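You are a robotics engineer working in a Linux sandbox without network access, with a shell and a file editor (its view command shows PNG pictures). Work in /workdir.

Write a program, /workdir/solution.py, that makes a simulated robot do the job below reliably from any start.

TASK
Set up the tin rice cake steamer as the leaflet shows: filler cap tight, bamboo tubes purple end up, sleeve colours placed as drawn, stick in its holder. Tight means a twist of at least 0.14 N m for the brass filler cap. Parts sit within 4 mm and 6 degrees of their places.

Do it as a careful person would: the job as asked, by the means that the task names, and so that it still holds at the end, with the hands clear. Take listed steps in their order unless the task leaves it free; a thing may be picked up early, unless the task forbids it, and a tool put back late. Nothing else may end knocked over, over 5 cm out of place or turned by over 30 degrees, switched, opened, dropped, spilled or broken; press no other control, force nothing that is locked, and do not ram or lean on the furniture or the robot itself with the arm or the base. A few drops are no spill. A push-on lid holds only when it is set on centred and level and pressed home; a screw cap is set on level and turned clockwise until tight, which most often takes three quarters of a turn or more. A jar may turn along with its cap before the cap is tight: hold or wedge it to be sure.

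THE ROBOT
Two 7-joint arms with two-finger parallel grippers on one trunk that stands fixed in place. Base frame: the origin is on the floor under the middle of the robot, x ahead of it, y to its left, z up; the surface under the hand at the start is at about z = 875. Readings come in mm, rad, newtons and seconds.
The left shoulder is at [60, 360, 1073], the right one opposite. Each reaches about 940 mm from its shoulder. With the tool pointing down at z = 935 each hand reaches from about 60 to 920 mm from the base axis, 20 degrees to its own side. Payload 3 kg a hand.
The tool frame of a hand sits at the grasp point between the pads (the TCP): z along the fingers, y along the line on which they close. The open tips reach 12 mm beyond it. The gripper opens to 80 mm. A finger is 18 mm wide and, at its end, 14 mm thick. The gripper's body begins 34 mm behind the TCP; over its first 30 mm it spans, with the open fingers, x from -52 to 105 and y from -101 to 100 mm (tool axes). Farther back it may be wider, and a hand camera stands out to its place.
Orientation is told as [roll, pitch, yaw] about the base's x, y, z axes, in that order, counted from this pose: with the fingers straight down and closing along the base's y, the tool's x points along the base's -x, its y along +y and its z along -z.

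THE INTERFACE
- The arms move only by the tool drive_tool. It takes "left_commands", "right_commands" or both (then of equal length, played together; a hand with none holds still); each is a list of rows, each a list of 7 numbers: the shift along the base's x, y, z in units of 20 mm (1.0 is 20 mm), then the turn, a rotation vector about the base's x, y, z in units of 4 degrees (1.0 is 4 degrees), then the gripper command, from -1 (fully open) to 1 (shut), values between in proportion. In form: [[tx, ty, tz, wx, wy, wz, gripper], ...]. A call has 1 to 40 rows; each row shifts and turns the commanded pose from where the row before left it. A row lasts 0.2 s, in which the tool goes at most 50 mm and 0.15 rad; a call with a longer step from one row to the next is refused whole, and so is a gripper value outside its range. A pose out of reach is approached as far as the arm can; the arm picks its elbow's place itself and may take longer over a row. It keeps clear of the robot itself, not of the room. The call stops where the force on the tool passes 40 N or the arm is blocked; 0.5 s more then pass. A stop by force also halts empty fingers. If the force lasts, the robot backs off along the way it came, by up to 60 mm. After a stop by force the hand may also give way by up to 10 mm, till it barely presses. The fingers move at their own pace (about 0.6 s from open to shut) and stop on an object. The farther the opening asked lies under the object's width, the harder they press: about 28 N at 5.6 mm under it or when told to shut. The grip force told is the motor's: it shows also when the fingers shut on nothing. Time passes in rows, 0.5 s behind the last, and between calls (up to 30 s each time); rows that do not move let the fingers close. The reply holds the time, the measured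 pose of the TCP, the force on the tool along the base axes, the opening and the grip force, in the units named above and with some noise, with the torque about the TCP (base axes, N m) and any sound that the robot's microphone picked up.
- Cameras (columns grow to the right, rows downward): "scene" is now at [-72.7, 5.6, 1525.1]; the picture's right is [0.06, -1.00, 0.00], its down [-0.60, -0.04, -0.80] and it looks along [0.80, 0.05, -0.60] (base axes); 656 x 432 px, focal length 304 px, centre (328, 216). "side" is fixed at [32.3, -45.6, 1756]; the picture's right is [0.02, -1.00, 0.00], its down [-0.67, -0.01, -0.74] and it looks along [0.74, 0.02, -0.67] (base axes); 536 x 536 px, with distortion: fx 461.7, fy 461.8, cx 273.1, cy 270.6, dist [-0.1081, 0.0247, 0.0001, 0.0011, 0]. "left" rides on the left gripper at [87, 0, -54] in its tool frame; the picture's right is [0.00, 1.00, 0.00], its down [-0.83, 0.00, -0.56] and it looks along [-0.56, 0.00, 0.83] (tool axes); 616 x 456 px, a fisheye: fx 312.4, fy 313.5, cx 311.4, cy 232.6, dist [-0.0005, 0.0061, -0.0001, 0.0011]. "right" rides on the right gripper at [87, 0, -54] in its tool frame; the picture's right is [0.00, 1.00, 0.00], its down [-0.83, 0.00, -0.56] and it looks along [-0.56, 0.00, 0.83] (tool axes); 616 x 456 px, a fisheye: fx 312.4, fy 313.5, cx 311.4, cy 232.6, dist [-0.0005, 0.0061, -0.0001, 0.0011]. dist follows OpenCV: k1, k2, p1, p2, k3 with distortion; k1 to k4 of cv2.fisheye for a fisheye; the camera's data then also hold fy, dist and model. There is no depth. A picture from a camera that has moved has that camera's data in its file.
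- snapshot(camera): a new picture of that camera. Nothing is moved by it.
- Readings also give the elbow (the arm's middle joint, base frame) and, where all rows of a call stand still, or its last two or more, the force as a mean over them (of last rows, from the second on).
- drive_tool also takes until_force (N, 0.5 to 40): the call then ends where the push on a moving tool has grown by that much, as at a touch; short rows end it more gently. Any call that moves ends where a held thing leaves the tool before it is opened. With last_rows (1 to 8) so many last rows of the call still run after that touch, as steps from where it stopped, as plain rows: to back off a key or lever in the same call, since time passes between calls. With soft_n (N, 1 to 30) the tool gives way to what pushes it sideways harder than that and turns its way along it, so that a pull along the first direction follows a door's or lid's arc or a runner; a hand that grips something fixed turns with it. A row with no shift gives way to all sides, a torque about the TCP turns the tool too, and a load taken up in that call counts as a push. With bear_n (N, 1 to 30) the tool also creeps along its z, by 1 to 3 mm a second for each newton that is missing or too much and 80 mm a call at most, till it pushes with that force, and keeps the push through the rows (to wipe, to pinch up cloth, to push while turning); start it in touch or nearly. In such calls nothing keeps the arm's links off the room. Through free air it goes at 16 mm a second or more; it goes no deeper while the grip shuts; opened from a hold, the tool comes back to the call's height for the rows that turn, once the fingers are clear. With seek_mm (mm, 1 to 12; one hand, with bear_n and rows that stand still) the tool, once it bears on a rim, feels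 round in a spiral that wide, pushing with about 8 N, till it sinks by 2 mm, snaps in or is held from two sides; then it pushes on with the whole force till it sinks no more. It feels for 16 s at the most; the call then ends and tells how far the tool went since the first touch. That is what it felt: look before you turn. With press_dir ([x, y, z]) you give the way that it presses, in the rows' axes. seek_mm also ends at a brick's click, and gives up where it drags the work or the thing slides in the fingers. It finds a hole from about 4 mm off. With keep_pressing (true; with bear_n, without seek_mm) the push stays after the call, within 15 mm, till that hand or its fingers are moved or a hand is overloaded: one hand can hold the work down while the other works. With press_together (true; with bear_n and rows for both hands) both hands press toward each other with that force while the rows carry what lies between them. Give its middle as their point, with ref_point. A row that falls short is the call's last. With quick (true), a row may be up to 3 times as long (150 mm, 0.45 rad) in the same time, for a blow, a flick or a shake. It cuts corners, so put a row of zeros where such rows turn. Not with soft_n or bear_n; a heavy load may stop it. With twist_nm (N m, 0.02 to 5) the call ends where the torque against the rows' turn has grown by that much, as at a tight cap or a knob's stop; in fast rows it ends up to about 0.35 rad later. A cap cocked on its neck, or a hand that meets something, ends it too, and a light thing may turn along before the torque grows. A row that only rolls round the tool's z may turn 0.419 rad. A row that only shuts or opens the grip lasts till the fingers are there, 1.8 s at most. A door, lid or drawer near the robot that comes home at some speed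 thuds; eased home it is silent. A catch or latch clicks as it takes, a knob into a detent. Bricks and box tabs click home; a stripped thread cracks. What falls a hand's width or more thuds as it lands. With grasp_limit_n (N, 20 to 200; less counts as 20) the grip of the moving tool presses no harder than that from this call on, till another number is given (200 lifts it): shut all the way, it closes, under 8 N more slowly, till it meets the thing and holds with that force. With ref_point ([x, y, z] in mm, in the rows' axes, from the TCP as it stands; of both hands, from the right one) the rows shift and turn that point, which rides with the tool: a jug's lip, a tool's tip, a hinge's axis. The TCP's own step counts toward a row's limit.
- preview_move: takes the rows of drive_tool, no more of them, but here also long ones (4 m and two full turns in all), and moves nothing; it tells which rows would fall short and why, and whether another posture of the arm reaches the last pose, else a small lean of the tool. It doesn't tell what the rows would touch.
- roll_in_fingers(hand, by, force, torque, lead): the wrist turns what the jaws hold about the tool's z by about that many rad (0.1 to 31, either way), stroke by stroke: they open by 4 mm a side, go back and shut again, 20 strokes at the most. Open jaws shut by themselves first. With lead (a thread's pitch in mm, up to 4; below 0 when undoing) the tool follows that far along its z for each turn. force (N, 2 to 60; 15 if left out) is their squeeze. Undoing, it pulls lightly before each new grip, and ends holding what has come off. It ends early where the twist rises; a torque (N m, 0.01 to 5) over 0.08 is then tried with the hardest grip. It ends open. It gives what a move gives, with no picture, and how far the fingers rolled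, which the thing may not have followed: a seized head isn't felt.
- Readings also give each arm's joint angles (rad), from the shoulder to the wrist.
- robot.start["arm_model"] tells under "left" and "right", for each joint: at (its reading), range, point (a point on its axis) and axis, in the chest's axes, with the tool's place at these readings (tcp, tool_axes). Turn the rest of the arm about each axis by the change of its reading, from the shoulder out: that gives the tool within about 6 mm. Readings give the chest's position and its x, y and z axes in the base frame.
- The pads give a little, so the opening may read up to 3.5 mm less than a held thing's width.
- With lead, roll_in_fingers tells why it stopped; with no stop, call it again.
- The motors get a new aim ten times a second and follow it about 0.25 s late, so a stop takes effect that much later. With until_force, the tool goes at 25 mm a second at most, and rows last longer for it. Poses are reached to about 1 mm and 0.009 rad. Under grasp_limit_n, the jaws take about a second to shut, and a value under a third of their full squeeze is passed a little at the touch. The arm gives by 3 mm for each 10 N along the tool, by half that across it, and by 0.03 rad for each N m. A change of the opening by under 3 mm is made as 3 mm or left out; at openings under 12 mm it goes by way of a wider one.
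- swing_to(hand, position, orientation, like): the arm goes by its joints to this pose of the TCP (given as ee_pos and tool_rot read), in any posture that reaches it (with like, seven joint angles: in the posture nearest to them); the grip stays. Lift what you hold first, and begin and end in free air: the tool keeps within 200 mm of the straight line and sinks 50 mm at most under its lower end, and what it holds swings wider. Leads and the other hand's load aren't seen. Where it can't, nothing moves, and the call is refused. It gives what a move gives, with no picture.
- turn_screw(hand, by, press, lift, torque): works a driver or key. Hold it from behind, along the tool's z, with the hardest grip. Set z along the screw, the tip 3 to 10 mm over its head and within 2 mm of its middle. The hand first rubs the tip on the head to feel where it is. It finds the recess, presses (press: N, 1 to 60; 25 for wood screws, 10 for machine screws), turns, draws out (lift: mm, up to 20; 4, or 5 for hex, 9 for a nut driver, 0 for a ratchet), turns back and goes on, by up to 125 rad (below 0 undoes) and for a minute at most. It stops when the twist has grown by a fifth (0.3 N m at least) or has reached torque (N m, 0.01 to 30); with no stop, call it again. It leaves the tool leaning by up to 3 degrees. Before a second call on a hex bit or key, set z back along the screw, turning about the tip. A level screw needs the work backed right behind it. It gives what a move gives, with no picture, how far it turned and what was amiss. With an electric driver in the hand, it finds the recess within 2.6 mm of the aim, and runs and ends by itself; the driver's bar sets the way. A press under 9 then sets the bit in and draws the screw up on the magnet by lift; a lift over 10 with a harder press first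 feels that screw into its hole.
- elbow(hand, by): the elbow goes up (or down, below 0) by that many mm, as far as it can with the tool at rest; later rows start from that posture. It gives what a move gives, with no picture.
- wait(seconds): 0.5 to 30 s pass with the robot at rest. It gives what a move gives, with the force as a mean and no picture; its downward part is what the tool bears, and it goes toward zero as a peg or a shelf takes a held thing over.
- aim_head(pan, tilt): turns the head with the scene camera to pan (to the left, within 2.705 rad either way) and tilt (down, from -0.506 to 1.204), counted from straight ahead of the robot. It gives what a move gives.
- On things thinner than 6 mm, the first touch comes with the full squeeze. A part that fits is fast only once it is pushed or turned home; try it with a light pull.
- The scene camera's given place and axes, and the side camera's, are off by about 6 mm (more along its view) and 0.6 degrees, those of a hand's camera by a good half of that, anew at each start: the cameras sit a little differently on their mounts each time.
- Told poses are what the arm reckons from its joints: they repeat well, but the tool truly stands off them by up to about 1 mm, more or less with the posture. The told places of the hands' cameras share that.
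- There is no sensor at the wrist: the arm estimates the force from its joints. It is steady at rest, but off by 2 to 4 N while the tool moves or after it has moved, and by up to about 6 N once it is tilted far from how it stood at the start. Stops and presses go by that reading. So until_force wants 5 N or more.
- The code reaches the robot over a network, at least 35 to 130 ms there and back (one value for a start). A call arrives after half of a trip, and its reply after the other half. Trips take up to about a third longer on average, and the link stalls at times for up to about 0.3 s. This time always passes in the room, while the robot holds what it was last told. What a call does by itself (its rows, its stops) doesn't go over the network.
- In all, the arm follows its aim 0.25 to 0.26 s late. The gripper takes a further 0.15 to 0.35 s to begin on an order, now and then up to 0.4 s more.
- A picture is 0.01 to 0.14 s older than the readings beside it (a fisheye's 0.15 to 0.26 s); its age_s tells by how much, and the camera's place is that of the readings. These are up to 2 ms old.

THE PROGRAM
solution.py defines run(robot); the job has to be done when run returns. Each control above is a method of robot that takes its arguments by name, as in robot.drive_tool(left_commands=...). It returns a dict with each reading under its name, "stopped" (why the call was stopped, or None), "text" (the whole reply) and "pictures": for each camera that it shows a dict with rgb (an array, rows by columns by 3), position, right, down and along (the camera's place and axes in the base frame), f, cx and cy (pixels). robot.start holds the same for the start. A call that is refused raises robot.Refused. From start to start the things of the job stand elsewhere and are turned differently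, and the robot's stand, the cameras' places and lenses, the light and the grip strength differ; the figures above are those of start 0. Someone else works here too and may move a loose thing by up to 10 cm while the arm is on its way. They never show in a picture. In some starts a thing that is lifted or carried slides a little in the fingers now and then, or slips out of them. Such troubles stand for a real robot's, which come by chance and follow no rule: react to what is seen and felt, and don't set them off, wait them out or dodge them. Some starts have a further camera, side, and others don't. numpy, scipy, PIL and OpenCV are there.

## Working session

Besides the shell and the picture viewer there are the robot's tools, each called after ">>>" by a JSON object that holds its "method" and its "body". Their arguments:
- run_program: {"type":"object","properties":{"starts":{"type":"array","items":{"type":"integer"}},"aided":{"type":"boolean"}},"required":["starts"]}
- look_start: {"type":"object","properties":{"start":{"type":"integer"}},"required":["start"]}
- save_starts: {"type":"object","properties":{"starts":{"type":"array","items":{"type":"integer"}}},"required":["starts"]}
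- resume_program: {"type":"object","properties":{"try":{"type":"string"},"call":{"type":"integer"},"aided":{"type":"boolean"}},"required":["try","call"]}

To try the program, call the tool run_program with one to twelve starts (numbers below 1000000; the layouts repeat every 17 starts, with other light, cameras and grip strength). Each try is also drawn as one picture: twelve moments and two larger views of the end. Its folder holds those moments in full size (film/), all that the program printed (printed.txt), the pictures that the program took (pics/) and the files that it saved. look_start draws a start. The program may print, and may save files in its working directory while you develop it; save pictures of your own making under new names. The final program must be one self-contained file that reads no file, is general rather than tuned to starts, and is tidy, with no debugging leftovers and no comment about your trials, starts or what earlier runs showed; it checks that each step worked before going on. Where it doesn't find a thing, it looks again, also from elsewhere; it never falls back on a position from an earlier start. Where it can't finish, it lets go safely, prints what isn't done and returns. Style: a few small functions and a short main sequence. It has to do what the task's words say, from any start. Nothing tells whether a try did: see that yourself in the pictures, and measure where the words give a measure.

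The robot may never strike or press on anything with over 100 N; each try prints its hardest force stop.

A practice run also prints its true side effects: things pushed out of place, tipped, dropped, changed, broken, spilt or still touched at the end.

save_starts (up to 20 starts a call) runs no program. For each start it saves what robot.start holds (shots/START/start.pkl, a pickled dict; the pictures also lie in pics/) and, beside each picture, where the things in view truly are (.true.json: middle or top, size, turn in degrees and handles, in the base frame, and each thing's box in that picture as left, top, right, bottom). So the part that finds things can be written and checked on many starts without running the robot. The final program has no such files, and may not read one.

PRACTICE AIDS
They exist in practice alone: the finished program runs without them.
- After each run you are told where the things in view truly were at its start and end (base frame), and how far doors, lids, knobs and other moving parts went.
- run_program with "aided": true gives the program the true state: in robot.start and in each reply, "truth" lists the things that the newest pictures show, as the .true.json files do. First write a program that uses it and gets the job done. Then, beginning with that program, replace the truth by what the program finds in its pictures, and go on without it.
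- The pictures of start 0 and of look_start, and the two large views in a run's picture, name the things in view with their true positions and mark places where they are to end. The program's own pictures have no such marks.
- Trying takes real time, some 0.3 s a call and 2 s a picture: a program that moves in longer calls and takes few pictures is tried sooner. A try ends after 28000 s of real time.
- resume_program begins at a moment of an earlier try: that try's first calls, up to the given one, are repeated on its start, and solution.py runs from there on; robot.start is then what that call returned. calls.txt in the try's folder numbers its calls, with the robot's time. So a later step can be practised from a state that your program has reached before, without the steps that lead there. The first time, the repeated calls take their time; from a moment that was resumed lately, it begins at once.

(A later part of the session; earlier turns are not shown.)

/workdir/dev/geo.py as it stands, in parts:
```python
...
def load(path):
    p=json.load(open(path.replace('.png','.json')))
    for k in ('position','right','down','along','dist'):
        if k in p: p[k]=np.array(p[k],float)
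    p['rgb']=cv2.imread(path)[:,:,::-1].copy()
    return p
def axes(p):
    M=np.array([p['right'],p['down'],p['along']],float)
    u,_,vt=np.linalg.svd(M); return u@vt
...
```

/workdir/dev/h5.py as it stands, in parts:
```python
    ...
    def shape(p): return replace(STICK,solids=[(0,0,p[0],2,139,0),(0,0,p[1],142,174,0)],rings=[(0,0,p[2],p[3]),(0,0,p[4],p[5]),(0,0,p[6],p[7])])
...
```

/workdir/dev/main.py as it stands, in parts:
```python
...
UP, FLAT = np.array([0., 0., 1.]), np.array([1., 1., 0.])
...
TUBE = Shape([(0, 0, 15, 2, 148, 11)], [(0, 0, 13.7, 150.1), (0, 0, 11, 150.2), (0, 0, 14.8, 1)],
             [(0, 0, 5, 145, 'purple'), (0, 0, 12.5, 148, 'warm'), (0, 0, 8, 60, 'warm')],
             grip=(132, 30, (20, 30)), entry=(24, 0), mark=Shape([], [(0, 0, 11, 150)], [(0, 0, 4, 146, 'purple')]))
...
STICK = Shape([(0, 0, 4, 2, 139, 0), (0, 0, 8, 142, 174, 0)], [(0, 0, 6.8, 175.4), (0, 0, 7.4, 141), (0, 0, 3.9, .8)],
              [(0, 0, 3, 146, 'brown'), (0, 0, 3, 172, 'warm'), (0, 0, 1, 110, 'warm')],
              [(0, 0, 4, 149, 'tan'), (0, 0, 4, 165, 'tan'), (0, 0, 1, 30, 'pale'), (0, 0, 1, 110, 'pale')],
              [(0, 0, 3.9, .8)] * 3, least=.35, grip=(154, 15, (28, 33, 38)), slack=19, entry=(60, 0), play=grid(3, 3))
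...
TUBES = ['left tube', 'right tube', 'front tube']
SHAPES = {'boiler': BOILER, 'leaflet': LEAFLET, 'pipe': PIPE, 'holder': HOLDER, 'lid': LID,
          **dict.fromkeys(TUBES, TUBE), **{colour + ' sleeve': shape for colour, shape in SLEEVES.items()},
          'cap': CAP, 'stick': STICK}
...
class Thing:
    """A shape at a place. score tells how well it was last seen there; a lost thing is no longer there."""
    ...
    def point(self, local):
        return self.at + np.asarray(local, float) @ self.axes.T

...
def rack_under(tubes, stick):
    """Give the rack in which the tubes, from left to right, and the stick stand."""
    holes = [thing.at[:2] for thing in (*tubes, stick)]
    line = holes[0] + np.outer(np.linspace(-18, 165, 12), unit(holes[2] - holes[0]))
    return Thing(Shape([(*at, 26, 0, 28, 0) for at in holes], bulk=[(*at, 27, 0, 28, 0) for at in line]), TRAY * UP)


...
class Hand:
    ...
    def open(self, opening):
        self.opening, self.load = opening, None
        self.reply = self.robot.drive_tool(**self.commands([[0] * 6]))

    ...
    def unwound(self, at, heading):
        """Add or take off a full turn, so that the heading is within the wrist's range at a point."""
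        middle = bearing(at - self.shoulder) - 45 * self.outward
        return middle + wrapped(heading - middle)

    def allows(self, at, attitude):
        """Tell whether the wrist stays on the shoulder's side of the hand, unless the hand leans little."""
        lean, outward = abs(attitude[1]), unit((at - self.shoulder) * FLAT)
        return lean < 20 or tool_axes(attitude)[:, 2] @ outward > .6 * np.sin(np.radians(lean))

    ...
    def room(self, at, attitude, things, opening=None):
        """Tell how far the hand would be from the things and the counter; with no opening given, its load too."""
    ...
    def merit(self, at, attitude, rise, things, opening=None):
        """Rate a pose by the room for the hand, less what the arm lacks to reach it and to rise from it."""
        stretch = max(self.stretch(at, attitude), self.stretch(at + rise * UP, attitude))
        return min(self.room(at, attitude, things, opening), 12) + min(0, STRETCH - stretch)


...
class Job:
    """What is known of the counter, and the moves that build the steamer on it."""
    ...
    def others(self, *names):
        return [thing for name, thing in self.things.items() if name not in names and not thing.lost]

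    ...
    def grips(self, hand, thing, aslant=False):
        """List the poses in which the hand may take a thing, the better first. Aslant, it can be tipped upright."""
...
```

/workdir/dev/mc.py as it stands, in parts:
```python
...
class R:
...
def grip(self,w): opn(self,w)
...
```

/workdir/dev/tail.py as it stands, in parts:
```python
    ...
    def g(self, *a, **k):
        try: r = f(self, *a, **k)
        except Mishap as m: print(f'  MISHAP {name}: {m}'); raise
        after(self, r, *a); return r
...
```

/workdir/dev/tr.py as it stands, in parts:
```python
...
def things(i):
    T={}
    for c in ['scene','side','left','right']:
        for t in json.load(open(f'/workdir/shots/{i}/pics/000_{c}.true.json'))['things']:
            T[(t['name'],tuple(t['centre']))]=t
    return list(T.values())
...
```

View /workdir/runs/062_start222/film.png

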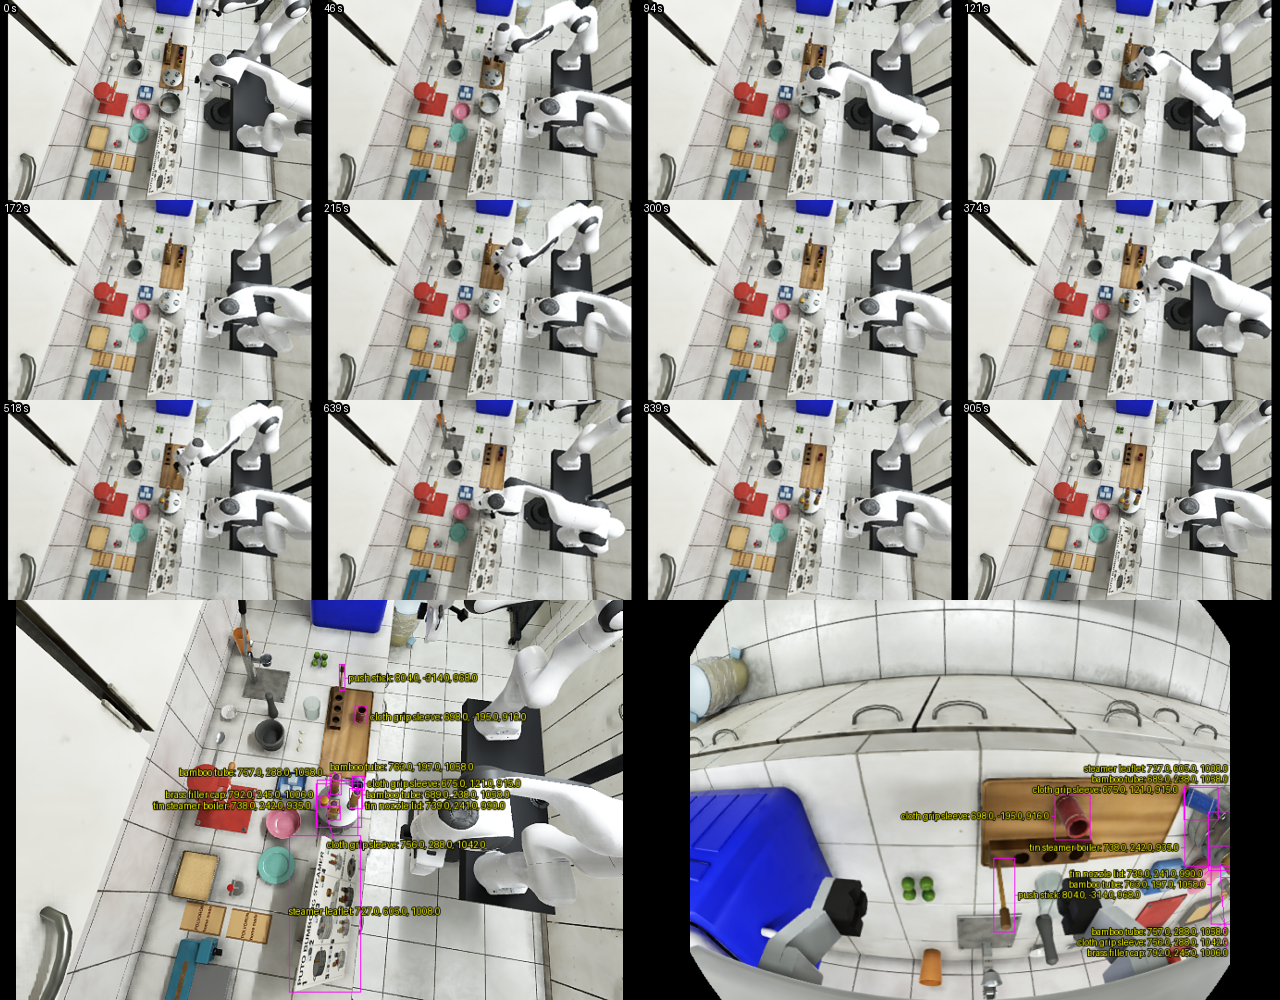

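```bash
cd /workdir; cat > /tmp/q.py <<'E'
import json,sys,pickle,numpy as np
from mc import *
np.set_printoptions(precision=1,suppress=True,linewidth=200)
for run,name in (('062_start222','blue sleeve'),('062_start223','cap')):
    L=json.load(open(f'/workdir/runs/{run}/log.json')); e=L[-1]
    j=Job(R())
    for n,(at,ax) in e['things'].items():
        if n!='rack': j.things[n]=Thing(SHAPES[n],at,np.array(ax))
    e0=[e for e in L if 'rack' in e['things']][0]
    j.things['rack']=rack_under([Thing(TUBE,e0['things'][n][0]) for n in TUBES],Thing(STICK,e0['things']['stick'][0]))
    j.spare=np.array(e0['things']['lid'][0])
    t=j.things[name]; print(run,t.at,t.tilt,t.axes[:,2], 'boiler',j.things['boiler'].at,j.things['boiler'].heading,'holder',j.things['holder'].at)
    print([ (x['name'],x['centre'],x['tilt']) for x in e['truth'] if name.split()[-1] in x['name']])
    for h in (j.left,j.right):
        G=j.grips(h,t); o=j.others(name); w=t.shape.grip[1]+14
        m=[(round(h.merit(*g,60,o,w),1),round(h.room(*g,o,w),1),np.array(g[1])) for g in G]
        print(h.side,len(G),sorted(m,key=lambda x:-x[0])[:4])
        # any attitude
        best=[]
        for hd in range(-180,180,10):
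            for lean in (0,10,20,30,40,50):
                at=t.point(UP*t.shape.grip[0]) if not t.lying else t.middle+UP*.5
                a=(h.unwound(at,hd),lean)
                if h.allows(at,a): best.append((round(h.merit(at,a,60,o,w),1),np.array(a)))
        print('  any',sorted(best,key=lambda x:-x[0])[:6])
E
dev/py /tmp/q.py
```

```text
062_start222 [677.7 100.8 886.8] 36.3809066304277 [-0.1  0.6  0.8] boiler [739.8 241.1 875. ] 3.9365178450179688 holder [683.  163.1 959. ]
[('cloth grip sleeve', [698.0, -195.0, 916.0], 0), ('cloth grip sleeve', [675.0, 121.0, 915.0], 37), ('cloth grip sleeve', [756.0, 288.0, 1042.0], 0)]
left 2 [(np.float64(-43.2), np.float64(-43.2), array([-79.9,  56.4])), (np.float64(-48.3), np.float64(-48.3), array([-79.9,  66.4]))]
  any [(np.float64(8.7), array([40., 10.])), (np.float64(8.7), array([50., 10.])), (np.float64(7.2), array([60., 10.])), (np.float64(6.0), array([30., 20.])), (np.float64(5.3), array([30., 30.])), (np.float64(4.8), array([30., 40.]))]
right 2 [(np.float64(-38.5), np.float64(-12.2), array([99.1, -6.4])), (np.float64(-64.1), np.float64(-18.0), array([ 99.1, -16.4]))]
  any [(12, array([50., 20.])), (12, array([50., 30.])), (12, array([50., 40.])), (np.float64(10.7), array([40., 20.])), (np.float64(9.9), array([40., 30.])), (np.float64(9.5), array([40., 40.]))]
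062_start223 [629.1 122.9 881.1] 0.05813460472513409 [-0.  0.  1.] boiler [661.6 239.8 875. ] -0.8166783996785807 holder [598.5 166.7 959. ]
[('brass filler cap', [636.0, 124.0, 891.0], 91)]
left 69 [(np.float64(-4.0), np.float64(-4.0), array([37.4, 24. ])), (np.float64(-4.5), np.float64(-4.5), array([47.4, 24. ])), (np.float64(-5.5), np.float64(-5.5), array([57.4, 24. ])), (np.float64(-8.6), np.float64(-8.6), array([67.4, 24. ]))]
  any [(np.float64(-3.6), array([30., 30.])), (np.float64(-8.3), array([30., 40.])), (np.float64(-11.3), array([30., 20.])), (np.float64(-11.6), array([20., 40.])), (np.float64(-13.3), array([40., 10.])), (np.float64(-15.0), array([50., 10.]))]
right 69 [(np.float64(-3.5), np.float64(-3.5), array([40.3, 24. ])), (np.float64(-4.8), np.float64(-4.8), array([50.3, 24. ])), (np.float64(-5.7), np.float64(-5.7), array([60.3, 24. ])), (np.float64(-7.8), np.float64(-7.8), array([30.3, 24. ]))]
  any [(np.float64(-1.3), array([40., 30.])), (np.float64(-3.1), array([50., 30.])), (np.float64(-3.4), array([60., 30.])), (np.float64(-3.6), array([30., 30.])), (np.float64(-6.5), array([40., 20.])), (np.float64(-7.8), array([50., 20.]))]
```

```bash
cd /workdir; cat dev/x_lid.py; cat dev/buildtip; cat dev/tip.py; diff <(grep -n "def discover_fallen" -A14 dev/main_060.py) <(grep -n "def discover_fallen" -A14 dev/main.py) | head -50; ls runs | grep -E '^0(5[2-9])' | tr '\n' ' '
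```

```text
# ---- dev: let go of the lid on its way to the boiler
_aim = Job.take_aim
_lid = dict(done=False)
def take_aim(self, hand, name, heading):
    if not _lid['done']:
        _lid['done'] = True; rng = np.random.default_rng(int(abs(self.robot.start['left_ee_pos'][0]) * 10) + SEED)
        seat = self.seat(name); share = rng.uniform(*SHARES)
        to, att = hand.upright(seat.at + 36 * UP + polar(87, heading) + polar(50, seat.heading), heading)
        hand.move(hand.at * FLAT + to[2] * UP, step=25)
        hand.move(hand.at + share * (to - hand.at), hand.attitude + share * (np.array(att) - hand.attitude))
        thing = hand.load; hand.open(80); thing.lost = True
        self.robot.wait(seconds=2); _D['truth'] = self.robot.snapshot(camera='left').get('truth', [])
        print('  DROPPED', round(share, 2), thing.at, [(t['centre'], t['tilt'], t['yaw']) for t in _D['truth'] if 'nozzle' in t['name'] or 'boiler' in t['name']])
        raise Mishap('dropped on purpose')
    return _aim(self, hand, name, heading)
Job.take_aim = take_aim
_steps = steps
def steps(job): return list(_steps(job))[:3]
TRIES = 4
#!/bin/sh
cd /workdir; (cat dev/main.py dev/tail.py; echo "SEED = ${1:-0}"; cat dev/tip.py) > solution.py; dev/py -c "import solution" && wc -l dev/main.py


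# ---- dev: drop parts on purpose
_fetch = Job.fetch
_tip = dict(todo=None, rng=None)
def fetch(self, name):
    if _tip['todo'] is None:
        rng = _tip['rng'] = np.random.default_rng(int(abs(self.robot.start['left_ee_pos'][0]) * 10) + SEED)
        _tip['todo'] = {'cap', str(rng.choice(TUBES)), str(rng.choice(list(SLEEVES))) + ' sleeve', 'stick'}
    if name in _tip['todo']:
        _tip['todo'].remove(name); rng = _tip['rng']; hand = self.right
        self.pick(hand, name)
        tilt = {'cap': -65, 'stick': -15}.get(name, -40 if 'sleeve' in name else -20)
        for _ in range(500):
            spot = self.spare + (rng.uniform(-50, 40), rng.uniform(-50, 70), 0)
            heading = bearing(spot - hand.shoulder) + rng.uniform(-110, 110)
            at, att = hand.upright(spot + 40 * UP, heading)
            if all(hand.merit(at - 30 * UP, (att[0], att[1] + t), 120, self.others(name), 80) > 5 for t in (0, tilt / 2, tilt)): break
        at, att = hand.upright(spot + 40 * UP, heading)
        self.travel(hand, at, att)
        hand.move(hand.at, (att[0], att[1] + tilt))
        hand.move(hand.at - (15 if name == 'cap' else 30) * UP, step=10)
        thing = hand.load; hand.open(80); thing.lost = True
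        self.robot.wait(seconds=3); _D['truth'] = self.robot.snapshot(camera='scene').get('truth', [])
        print('  TIPPED', name, spot, [(t['centre'], t['tilt']) for t in _D['truth'] if name.split()[-1] in t['name'] and (t.get('tilt') or 0) > 20])
        raise Mishap('dropped on purpose')
    return _fetch(self, name)
Job.fetch = fetch
1,6c1,5
< 380:def discover_fallen(views, shape, around, others):
< 381-    """Find a shape that lies, or the lid where it leans on something, near a point, or give None."""
< 382-    floor = around * FLAT + UP * (TRAY + COUNTER) / 2
< 383-    if shape is LID:
< 384-        poses = [Thing(shape, floor + UP * polar(83, tilt)[1], turned(polar(tilt, way)))
< 385-                 for tilt, way in product(range(8, 70, 8), range(0, 360, 15))]
---
> 381:def discover_fallen(views, shape, around, others):
> 382-    """Find a shape that lies or leans on something near a point, or give None."""
> 383-    floor = around * FLAT + UP * (TRAY + COUNTER) / 2
> 384-    if shape is LID:
> 385-        poses = [laid(shape, floor, way, tilt) for tilt, way in product(range(8, 70, 8), range(0, 360, 15))]
9,15c8,15
< 388-    return detect(views, [laid(shape, floor, way) for way in range(0, 360, 6)], 200, FREE, others, doubt=.8)
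< 389-
< 390-
< 391-def right_way_round(view, thing):
< 392-    """Give a lying thing with its top at the right end, by whether its mark shows at the end near the eye."""
< 393-    mark = thing.shape.mark
< 394-    if not mark:
---
> 388-    poses = [laid(shape, floor, way, tilt)
> 389-             for tilt, step in ((90, 6), (24, 24), (12, 45)) for way in range(0, 360, step)]
> 390-    return detect(views, poses, 200, FREE, others, doubt=.8)
> 391-
> 392-
> 393-def right_way_round(view, thing):
> 394-    """Give a lying thing with its top at the right end, by whether its mark shows at the end near the eye."""
> 395-    mark = thing.shape.mark
052_start84 052_start85 052_start86 052_start87 052_start88 052_start89 052_start90 052_start91 053_start84 053_start86 053_start87 053_start88 053_start90 053_start91 054_start73 054_start76 054_start79 054_start82 055_start74 055_start76 055_start79 055_start80 056_start74 056_start75 056_start77 056_start78 056_start79 056_start81 057_start100 057_start101 057_start17 057_start18 057_start23 057_start24 057_start26 057_start95 057_start96 057_start97 057_start98 057_start99 058_start200 058_start201 058_start202 058_start203 058_start204 058_start205 058_start206 058_start207 058_start208 058_start209 058_start210 058_start211 059_start204 059_start213 059_start214 059_start215 059_start217 059_start218 
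```

```bash
cd /workdir; grep -n "^SHARES\|^SEED" runs/056_start74/solution.py; for d in runs/056_*; do echo $d; grep -h "DROPPED" $d/out.txt | cut -c1-200; grep -v "^ \|^STEP" $d/out.txt | tail -1; done
```

```text
1167:SEED = 7
runs/056_start74
The steamer is set up.
runs/056_start75
Not done: put in the stick, and all that follows it.
runs/056_start77
Not done: put in the stick, and all that follows it.
runs/056_start78
Not done: put in the stick, and all that follows it.
runs/056_start79
Not done: put in the stick, and all that follows it.
runs/056_start81
Not done: put in the stick, and all that follows it.
```

```bash
cd /workdir; grep -l "^SHARES" runs/*/solution.py | while read f; do d=$(dirname $f); echo $d $(grep -h "^SHARES\|^SEED" $f) $(grep -h "DROPPED" $d/out.txt | cut -c1-130) '->' $(grep -v "^ \|^STEP" $d/out.txt | tail -1); done; dev/sum 056 | cut -c1-130
```

```text
== 056_start74 lidtries 1 inserts 6 torque 
      1 put in the stick: dropped on purpose
      1 The steamer is set up.
== 056_start75 lidtries 1 inserts 3 torque 
      1 put in the stick: dropped on purpose
      2 While searching: the right hand cannot look there
      1 put in the stick: cannot find the stick
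      1 put in the stick: it is no longer there
      2 put in the stick: cannot find the stick
      1 Not done: put in the stick, and all that follows it.
== 056_start77 lidtries 1 inserts 3 torque 
      1 put in the stick: dropped on purpose
      4 put in the stick: it has slid too far in the fingers
      1 Not done: put in the stick, and all that follows it.
== 056_start78 lidtries 1 inserts 7 torque 
      1 put in the stick: dropped on purpose
      4 put in the stick: there is no room for the left hand
      1 Not done: put in the stick, and all that follows it.
== 056_start79 lidtries 1 inserts 4 torque 
      1 put in the stick: dropped on purpose
      1 put in the stick: it slipped out of the fingers
      2 put in the stick: it has slid too far in the fingers
      1 put in the stick: there is no room for the right hand
      1 Not done: put in the stick, and all that follows it.
== 056_start81 lidtries 1 inserts 7 torque 
      1 put in the stick: dropped on purpose
      4 put in the stick: there is no room for the right hand
      1 Not done: put in the stick, and all that follows it.
```

```bash
cd /workdir; (cat dev/main.py dev/tail.py; echo "SEED = 3; SHARES = (.1, .6)"; cat dev/x_lid.py) > solution.py; dev/py -c "import solution"
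```

```text
(no output)
```

>>> {"method": "run_program", "body": {"starts": [200,201,202,203], "aided": true}}

```text
start 200: the program ran to its end; ended at 240 s after 133 calls; force stops 0; side effects: none; picture: runs/063_start200/film.png
truly, at the start (base frame, mm): tin steamer boiler middle [659.0, 211.0, 935.0], turned -91.0 degrees; tin nozzle lid middle [681.0, -65.0, 898.0], turned -52.0 degrees; bamboo tube middle [744.0, -212.0, 956.0], turned -87.0 degrees; cloth grip sleeve middle [643.0, -254.0, 916.0], turned -87.0 degrees; bamboo tube middle [747.0, -268.0, 956.0], turned -87.0 degrees; cloth grip sleeve middle [646.0, -318.0, 916.0], turned -87.0 degrees; bamboo tube middle [750.0, -324.0, 956.0], turned -87.0 degrees; cloth grip sleeve middle [639.0, -190.0, 916.0], turned -87.0 degrees; push stick middle [751.0, -371.0, 969.0], turned -87.0 degrees; brass filler cap middle [652.0, -372.0, 897.0], turned -87.0 degrees; ice block middle [861.0, 138.0, 896.0], turned -180.0 degrees; ice block middle [885.0, 90.0, 896.0], turned -180.0 degrees; ice tub middle [885.0, 115.0, 890.0], turned -180.0 degrees; melamine bowl middle [885.0, 275.0, 903.0], turned -180.0 degrees; ice block middle [909.0, 138.0, 896.0], turned -180.0 degrees; steamer parts tray middle [687.0, -182.0, 892.0], turned -87.0 degrees
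truly, at the end (base frame, mm): tin steamer boiler middle [659.0, 211.0, 935.0], turned -91.0 degrees; tin nozzle lid middle [659.0, 210.0, 990.0], turned -91.0 degrees; bamboo tube middle [744.0, -212.0, 956.0], turned -87.0 degrees; cloth grip sleeve middle [643.0, -254.0, 916.0], turned -87.0 degrees; bamboo tube middle [747.0, -268.0, 956.0], turned -87.0 degrees; cloth grip sleeve middle [646.0, -318.0, 916.0], turned -87.0 degrees; bamboo tube middle [750.0, -324.0, 956.0], turned -87.0 degrees; cloth grip sleeve middle [639.0, -190.0, 916.0], turned -87.0 degrees; push stick middle [752.0, -370.0, 968.0], turned -87.0 degrees; brass filler cap middle [652.0, -372.0, 897.0], turned -87.0 degrees; steamer leaflet middle [690.0, 550.0, 1008.0], turned -90.0 degrees; steamer parts tray middle [687.0, -182.0, 892.0], turned -87.0 degrees
truly, parts that move: bowl cabinet left drawer slides from 0 (shut) to 328 (open) mm: 0 at the start, 0 to 0 on the way, 0 at the end; bowl cabinet right drawer slides from 0 (shut) to 328 (open) mm: 0 at the start, 0 to 0 on the way, 0 at the end
['put on the lid: dropped on purpose', 'The steamer is set up.'] The steamer is set up.

start 201: the program ran to its end; ended at 347 s after 178 calls; force stops 0; side effects: none; picture: runs/063_start201/film.png
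truly, at the start (base frame, mm): tin steamer boiler middle [761.0, 152.0, 935.0], turned -89.0 degrees; tin nozzle lid middle [732.0, -108.0, 898.0], turned -57.0 degrees; bamboo tube middle [781.0, -261.0, 956.0], turned -92.0 degrees; cloth grip sleeve middle [677.0, -293.0, 916.0], turned -92.0 degrees; bamboo tube middle [779.0, -317.0, 956.0], turned -92.0 degrees; cloth grip sleeve middle [674.0, -357.0, 916.0], turned -92.0 degrees; bamboo tube middle [777.0, -372.0, 956.0], turned -92.0 degrees; cloth grip sleeve middle [679.0, -229.0, 916.0], turned -92.0 degrees; push stick middle [773.0, -419.0, 969.0], turned -92.0 degrees; brass filler cap middle [675.0, -411.0, 897.0], turned -92.0 degrees; ice block middle [911.0, 88.0, 896.0], turned 180.0 degrees
truly, at the end (base frame, mm): tin steamer boiler middle [761.0, 152.0, 935.0], turned -89.0 degrees; tin nozzle lid middle [761.0, 153.0, 990.0], turned -90.0 degrees; bamboo tube middle [781.0, -261.0, 956.0], turned -92.0 degrees; cloth grip sleeve middle [677.0, -293.0, 916.0], turned -92.0 degrees; bamboo tube middle [779.0, -317.0, 956.0], turned -92.0 degrees; cloth grip sleeve middle [674.0, -357.0, 916.0], turned -92.0 degrees; bamboo tube middle [777.0, -372.0, 956.0], turned -92.0 degrees; cloth grip sleeve middle [679.0, -229.0, 916.0], turned -92.0 degrees; push stick middle [775.0, -418.0, 968.0], turned -92.0 degrees; brass filler cap middle [675.0, -411.0, 897.0], turned -92.0 degrees; steamer leaflet middle [746.0, 521.0, 1008.0], turned -89.0 degrees; steamer parts tray middle [727.0, -226.0, 892.0], turned -92.0 degrees
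truly, parts that move: bowl cabinet left drawer slides from 0 (shut) to 328 (open) mm: 0 at the start, 0 to 0 on the way, 0 at the end; bowl cabinet right drawer slides from 0 (shut) to 328 (open) mm: 0 at the start, 0 to 0 on the way, 0 at the end
['put on the lid: dropped on purpose', 'put on the lid: it slipped out of the fingers', 'The steamer is set up.'] SHORT left travel [ 519.1  379.1 1208.5] to [ 520.  380. 1210.] [-0.1 -0.2] F [ 0.6 -0.8 -0.8] w 79.

start 202: the program ran to its end; ended at 262 s after 132 calls; force stops 0; side effects: none; picture: runs/063_start202/film.png
truly, at the start (base frame, mm): tin steamer boiler middle [667.0, 196.0, 935.0], turned -94.0 degrees; tin nozzle lid middle [696.0, -56.0, 898.0], turned -54.0 degrees; bamboo tube middle [754.0, -205.0, 956.0], turned -89.0 degrees; cloth grip sleeve middle [652.0, -244.0, 916.0], turned -89.0 degrees; bamboo tube middle [756.0, -261.0, 956.0], turned -89.0 degrees; cloth grip sleeve middle [654.0, -308.0, 916.0], turned -89.0 degrees; bamboo tube middle [757.0, -317.0, 956.0], turned -89.0 degrees; cloth grip sleeve middle [651.0, -180.0, 916.0], turned -89.0 degrees; push stick middle [756.0, -364.0, 969.0], turned -89.0 degrees; brass filler cap middle [658.0, -362.0, 897.0], turned -89.0 degrees; steamer parts tray middle [699.0, -174.0, 892.0], turned -89.0 degrees; ice block middle [861.0, 138.0, 896.0], turned -180.0 degrees; melamine bowl middle [885.0, 275.0, 903.0], turned -180.0 degrees; calamansi middle [849.0, -507.0, 889.0], turned -101.0 degrees; ice block middle [885.0, 90.0, 896.0], turned -180.0 degrees; ice tub middle [885.0, 115.0, 890.0], turned -180.0 degrees
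truly, at the end (base frame, mm): tin steamer boiler middle [667.0, 196.0, 935.0], turned -94.0 degrees; tin nozzle lid middle [667.0, 195.0, 990.0], turned -95.0 degrees; bamboo tube middle [754.0, -205.0, 956.0], turned -89.0 degrees; cloth grip sleeve middle [652.0, -244.0, 916.0], turned -89.0 degrees; bamboo tube middle [756.0, -261.0, 956.0], turned -89.0 degrees; cloth grip sleeve middle [654.0, -308.0, 916.0], turned -89.0 degrees; bamboo tube middle [757.0, -317.0, 956.0], turned -89.0 degrees; cloth grip sleeve middle [651.0, -180.0, 916.0], turned -89.0 degrees; push stick middle [758.0, -363.0, 968.0], turned -89.0 degrees; brass filler cap middle [658.0, -362.0, 897.0], turned -89.0 degrees; steamer leaflet middle [689.0, 568.0, 1008.0], turned -88.0 degrees; steamer parts tray middle [699.0, -174.0, 892.0], turned -89.0 degrees
truly, parts that move: bowl cabinet left drawer slides from 0 (shut) to 328 (open) mm: 0 at the start, 0 to 0 on the way, 0 at the end; bowl cabinet right drawer slides from 0 (shut) to 328 (open) mm: 0 at the start, 0 to 0 on the way, 0 at the end
['put on the lid: dropped on purpose', 'The steamer is set up.'] The steamer is set up.

start 203: the program ran to its end; ended at 270 s after 149 calls; force stops 0; side effects: none; picture: runs/063_start203/film.png
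truly, at the start (base frame, mm): tin steamer boiler middle [703.0, 236.0, 935.0], turned -87.0 degrees; tin nozzle lid middle [690.0, -12.0, 898.0], turned -55.0 degrees; bamboo tube middle [745.0, -163.0, 956.0], turned -90.0 degrees; cloth grip sleeve middle [642.0, -199.0, 916.0], turned -90.0 degrees; bamboo tube middle [745.0, -219.0, 956.0], turned -90.0 degrees; cloth grip sleeve middle [642.0, -263.0, 916.0], turned -90.0 degrees; bamboo tube middle [745.0, -275.0, 956.0], turned -90.0 degrees; cloth grip sleeve middle [642.0, -135.0, 916.0], turned -90.0 degrees; push stick middle [743.0, -321.0, 969.0], turned -90.0 degrees; brass filler cap middle [645.0, -317.0, 897.0], turned -90.0 degrees; steamer parts tray middle [690.0, -130.0, 892.0], turned -90.0 degrees; calamansi middle [849.0, -457.0, 889.0], turned -101.0 degrees; ice block middle [861.0, 188.0, 896.0], turned -180.0 degrees; calamansi middle [851.0, -499.0, 888.0], turned 180.0 degrees; drinking glass middle [860.0, -185.0, 918.0], turned -180.0 degrees; ice block middle [885.0, 140.0, 896.0], turned -180.0 degrees
truly, at the end (base frame, mm): tin steamer boiler middle [659.0, 275.0, 935.0], turned -87.0 degrees; tin nozzle lid middle [659.0, 274.0, 990.0], turned -87.0 degrees; bamboo tube middle [745.0, -163.0, 956.0], turned -90.0 degrees; cloth grip sleeve middle [642.0, -199.0, 916.0], turned -90.0 degrees; bamboo tube middle [745.0, -219.0, 956.0], turned -90.0 degrees; cloth grip sleeve middle [642.0, -263.0, 916.0], turned -90.0 degrees; bamboo tube middle [745.0, -275.0, 956.0], turned -90.0 degrees; cloth grip sleeve middle [642.0, -135.0, 916.0], turned -90.0 degrees; push stick middle [745.0, -321.0, 968.0], turned -90.0 degrees; brass filler cap middle [645.0, -317.0, 897.0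], turned -90.0 degrees; steamer leaflet middle [691.0, 600.0, 1008.0], turned -92.0 degrees; steamer parts tray middle [690.0, -130.0, 892.0], turned -90.0 degrees
truly, parts that move: bowl cabinet left drawer slides from 0 (shut) to 328 (open) mm: 0 at the start, 0 to 0 on the way, 0 at the end; ice crusher lid turns from 0 (shut) to 110 (open) degrees: -0 at the start, -0 to -0 on the way, -0 at the end; bowl cabinet right drawer slides from 0 (shut) to 328 (open) mm: 0 at the start, 0 to 0 on the way, 0 at the end
['put on the lid: the boiler has moved', 'put on the lid: dropped on purpose', 'The steamer is set up.'] POSTURE left [-1.178, -0.571, 0.878] [0.15, -0.323, -0.164] [ 519.8  379.9 1210.2] [0. 0.]
```

```bash
cd /workdir; cp dev/main.py solution.py; cp dev/main.py dev/main_064.py; awk 'length>120' solution.py | wc -l
```

```text
0
```

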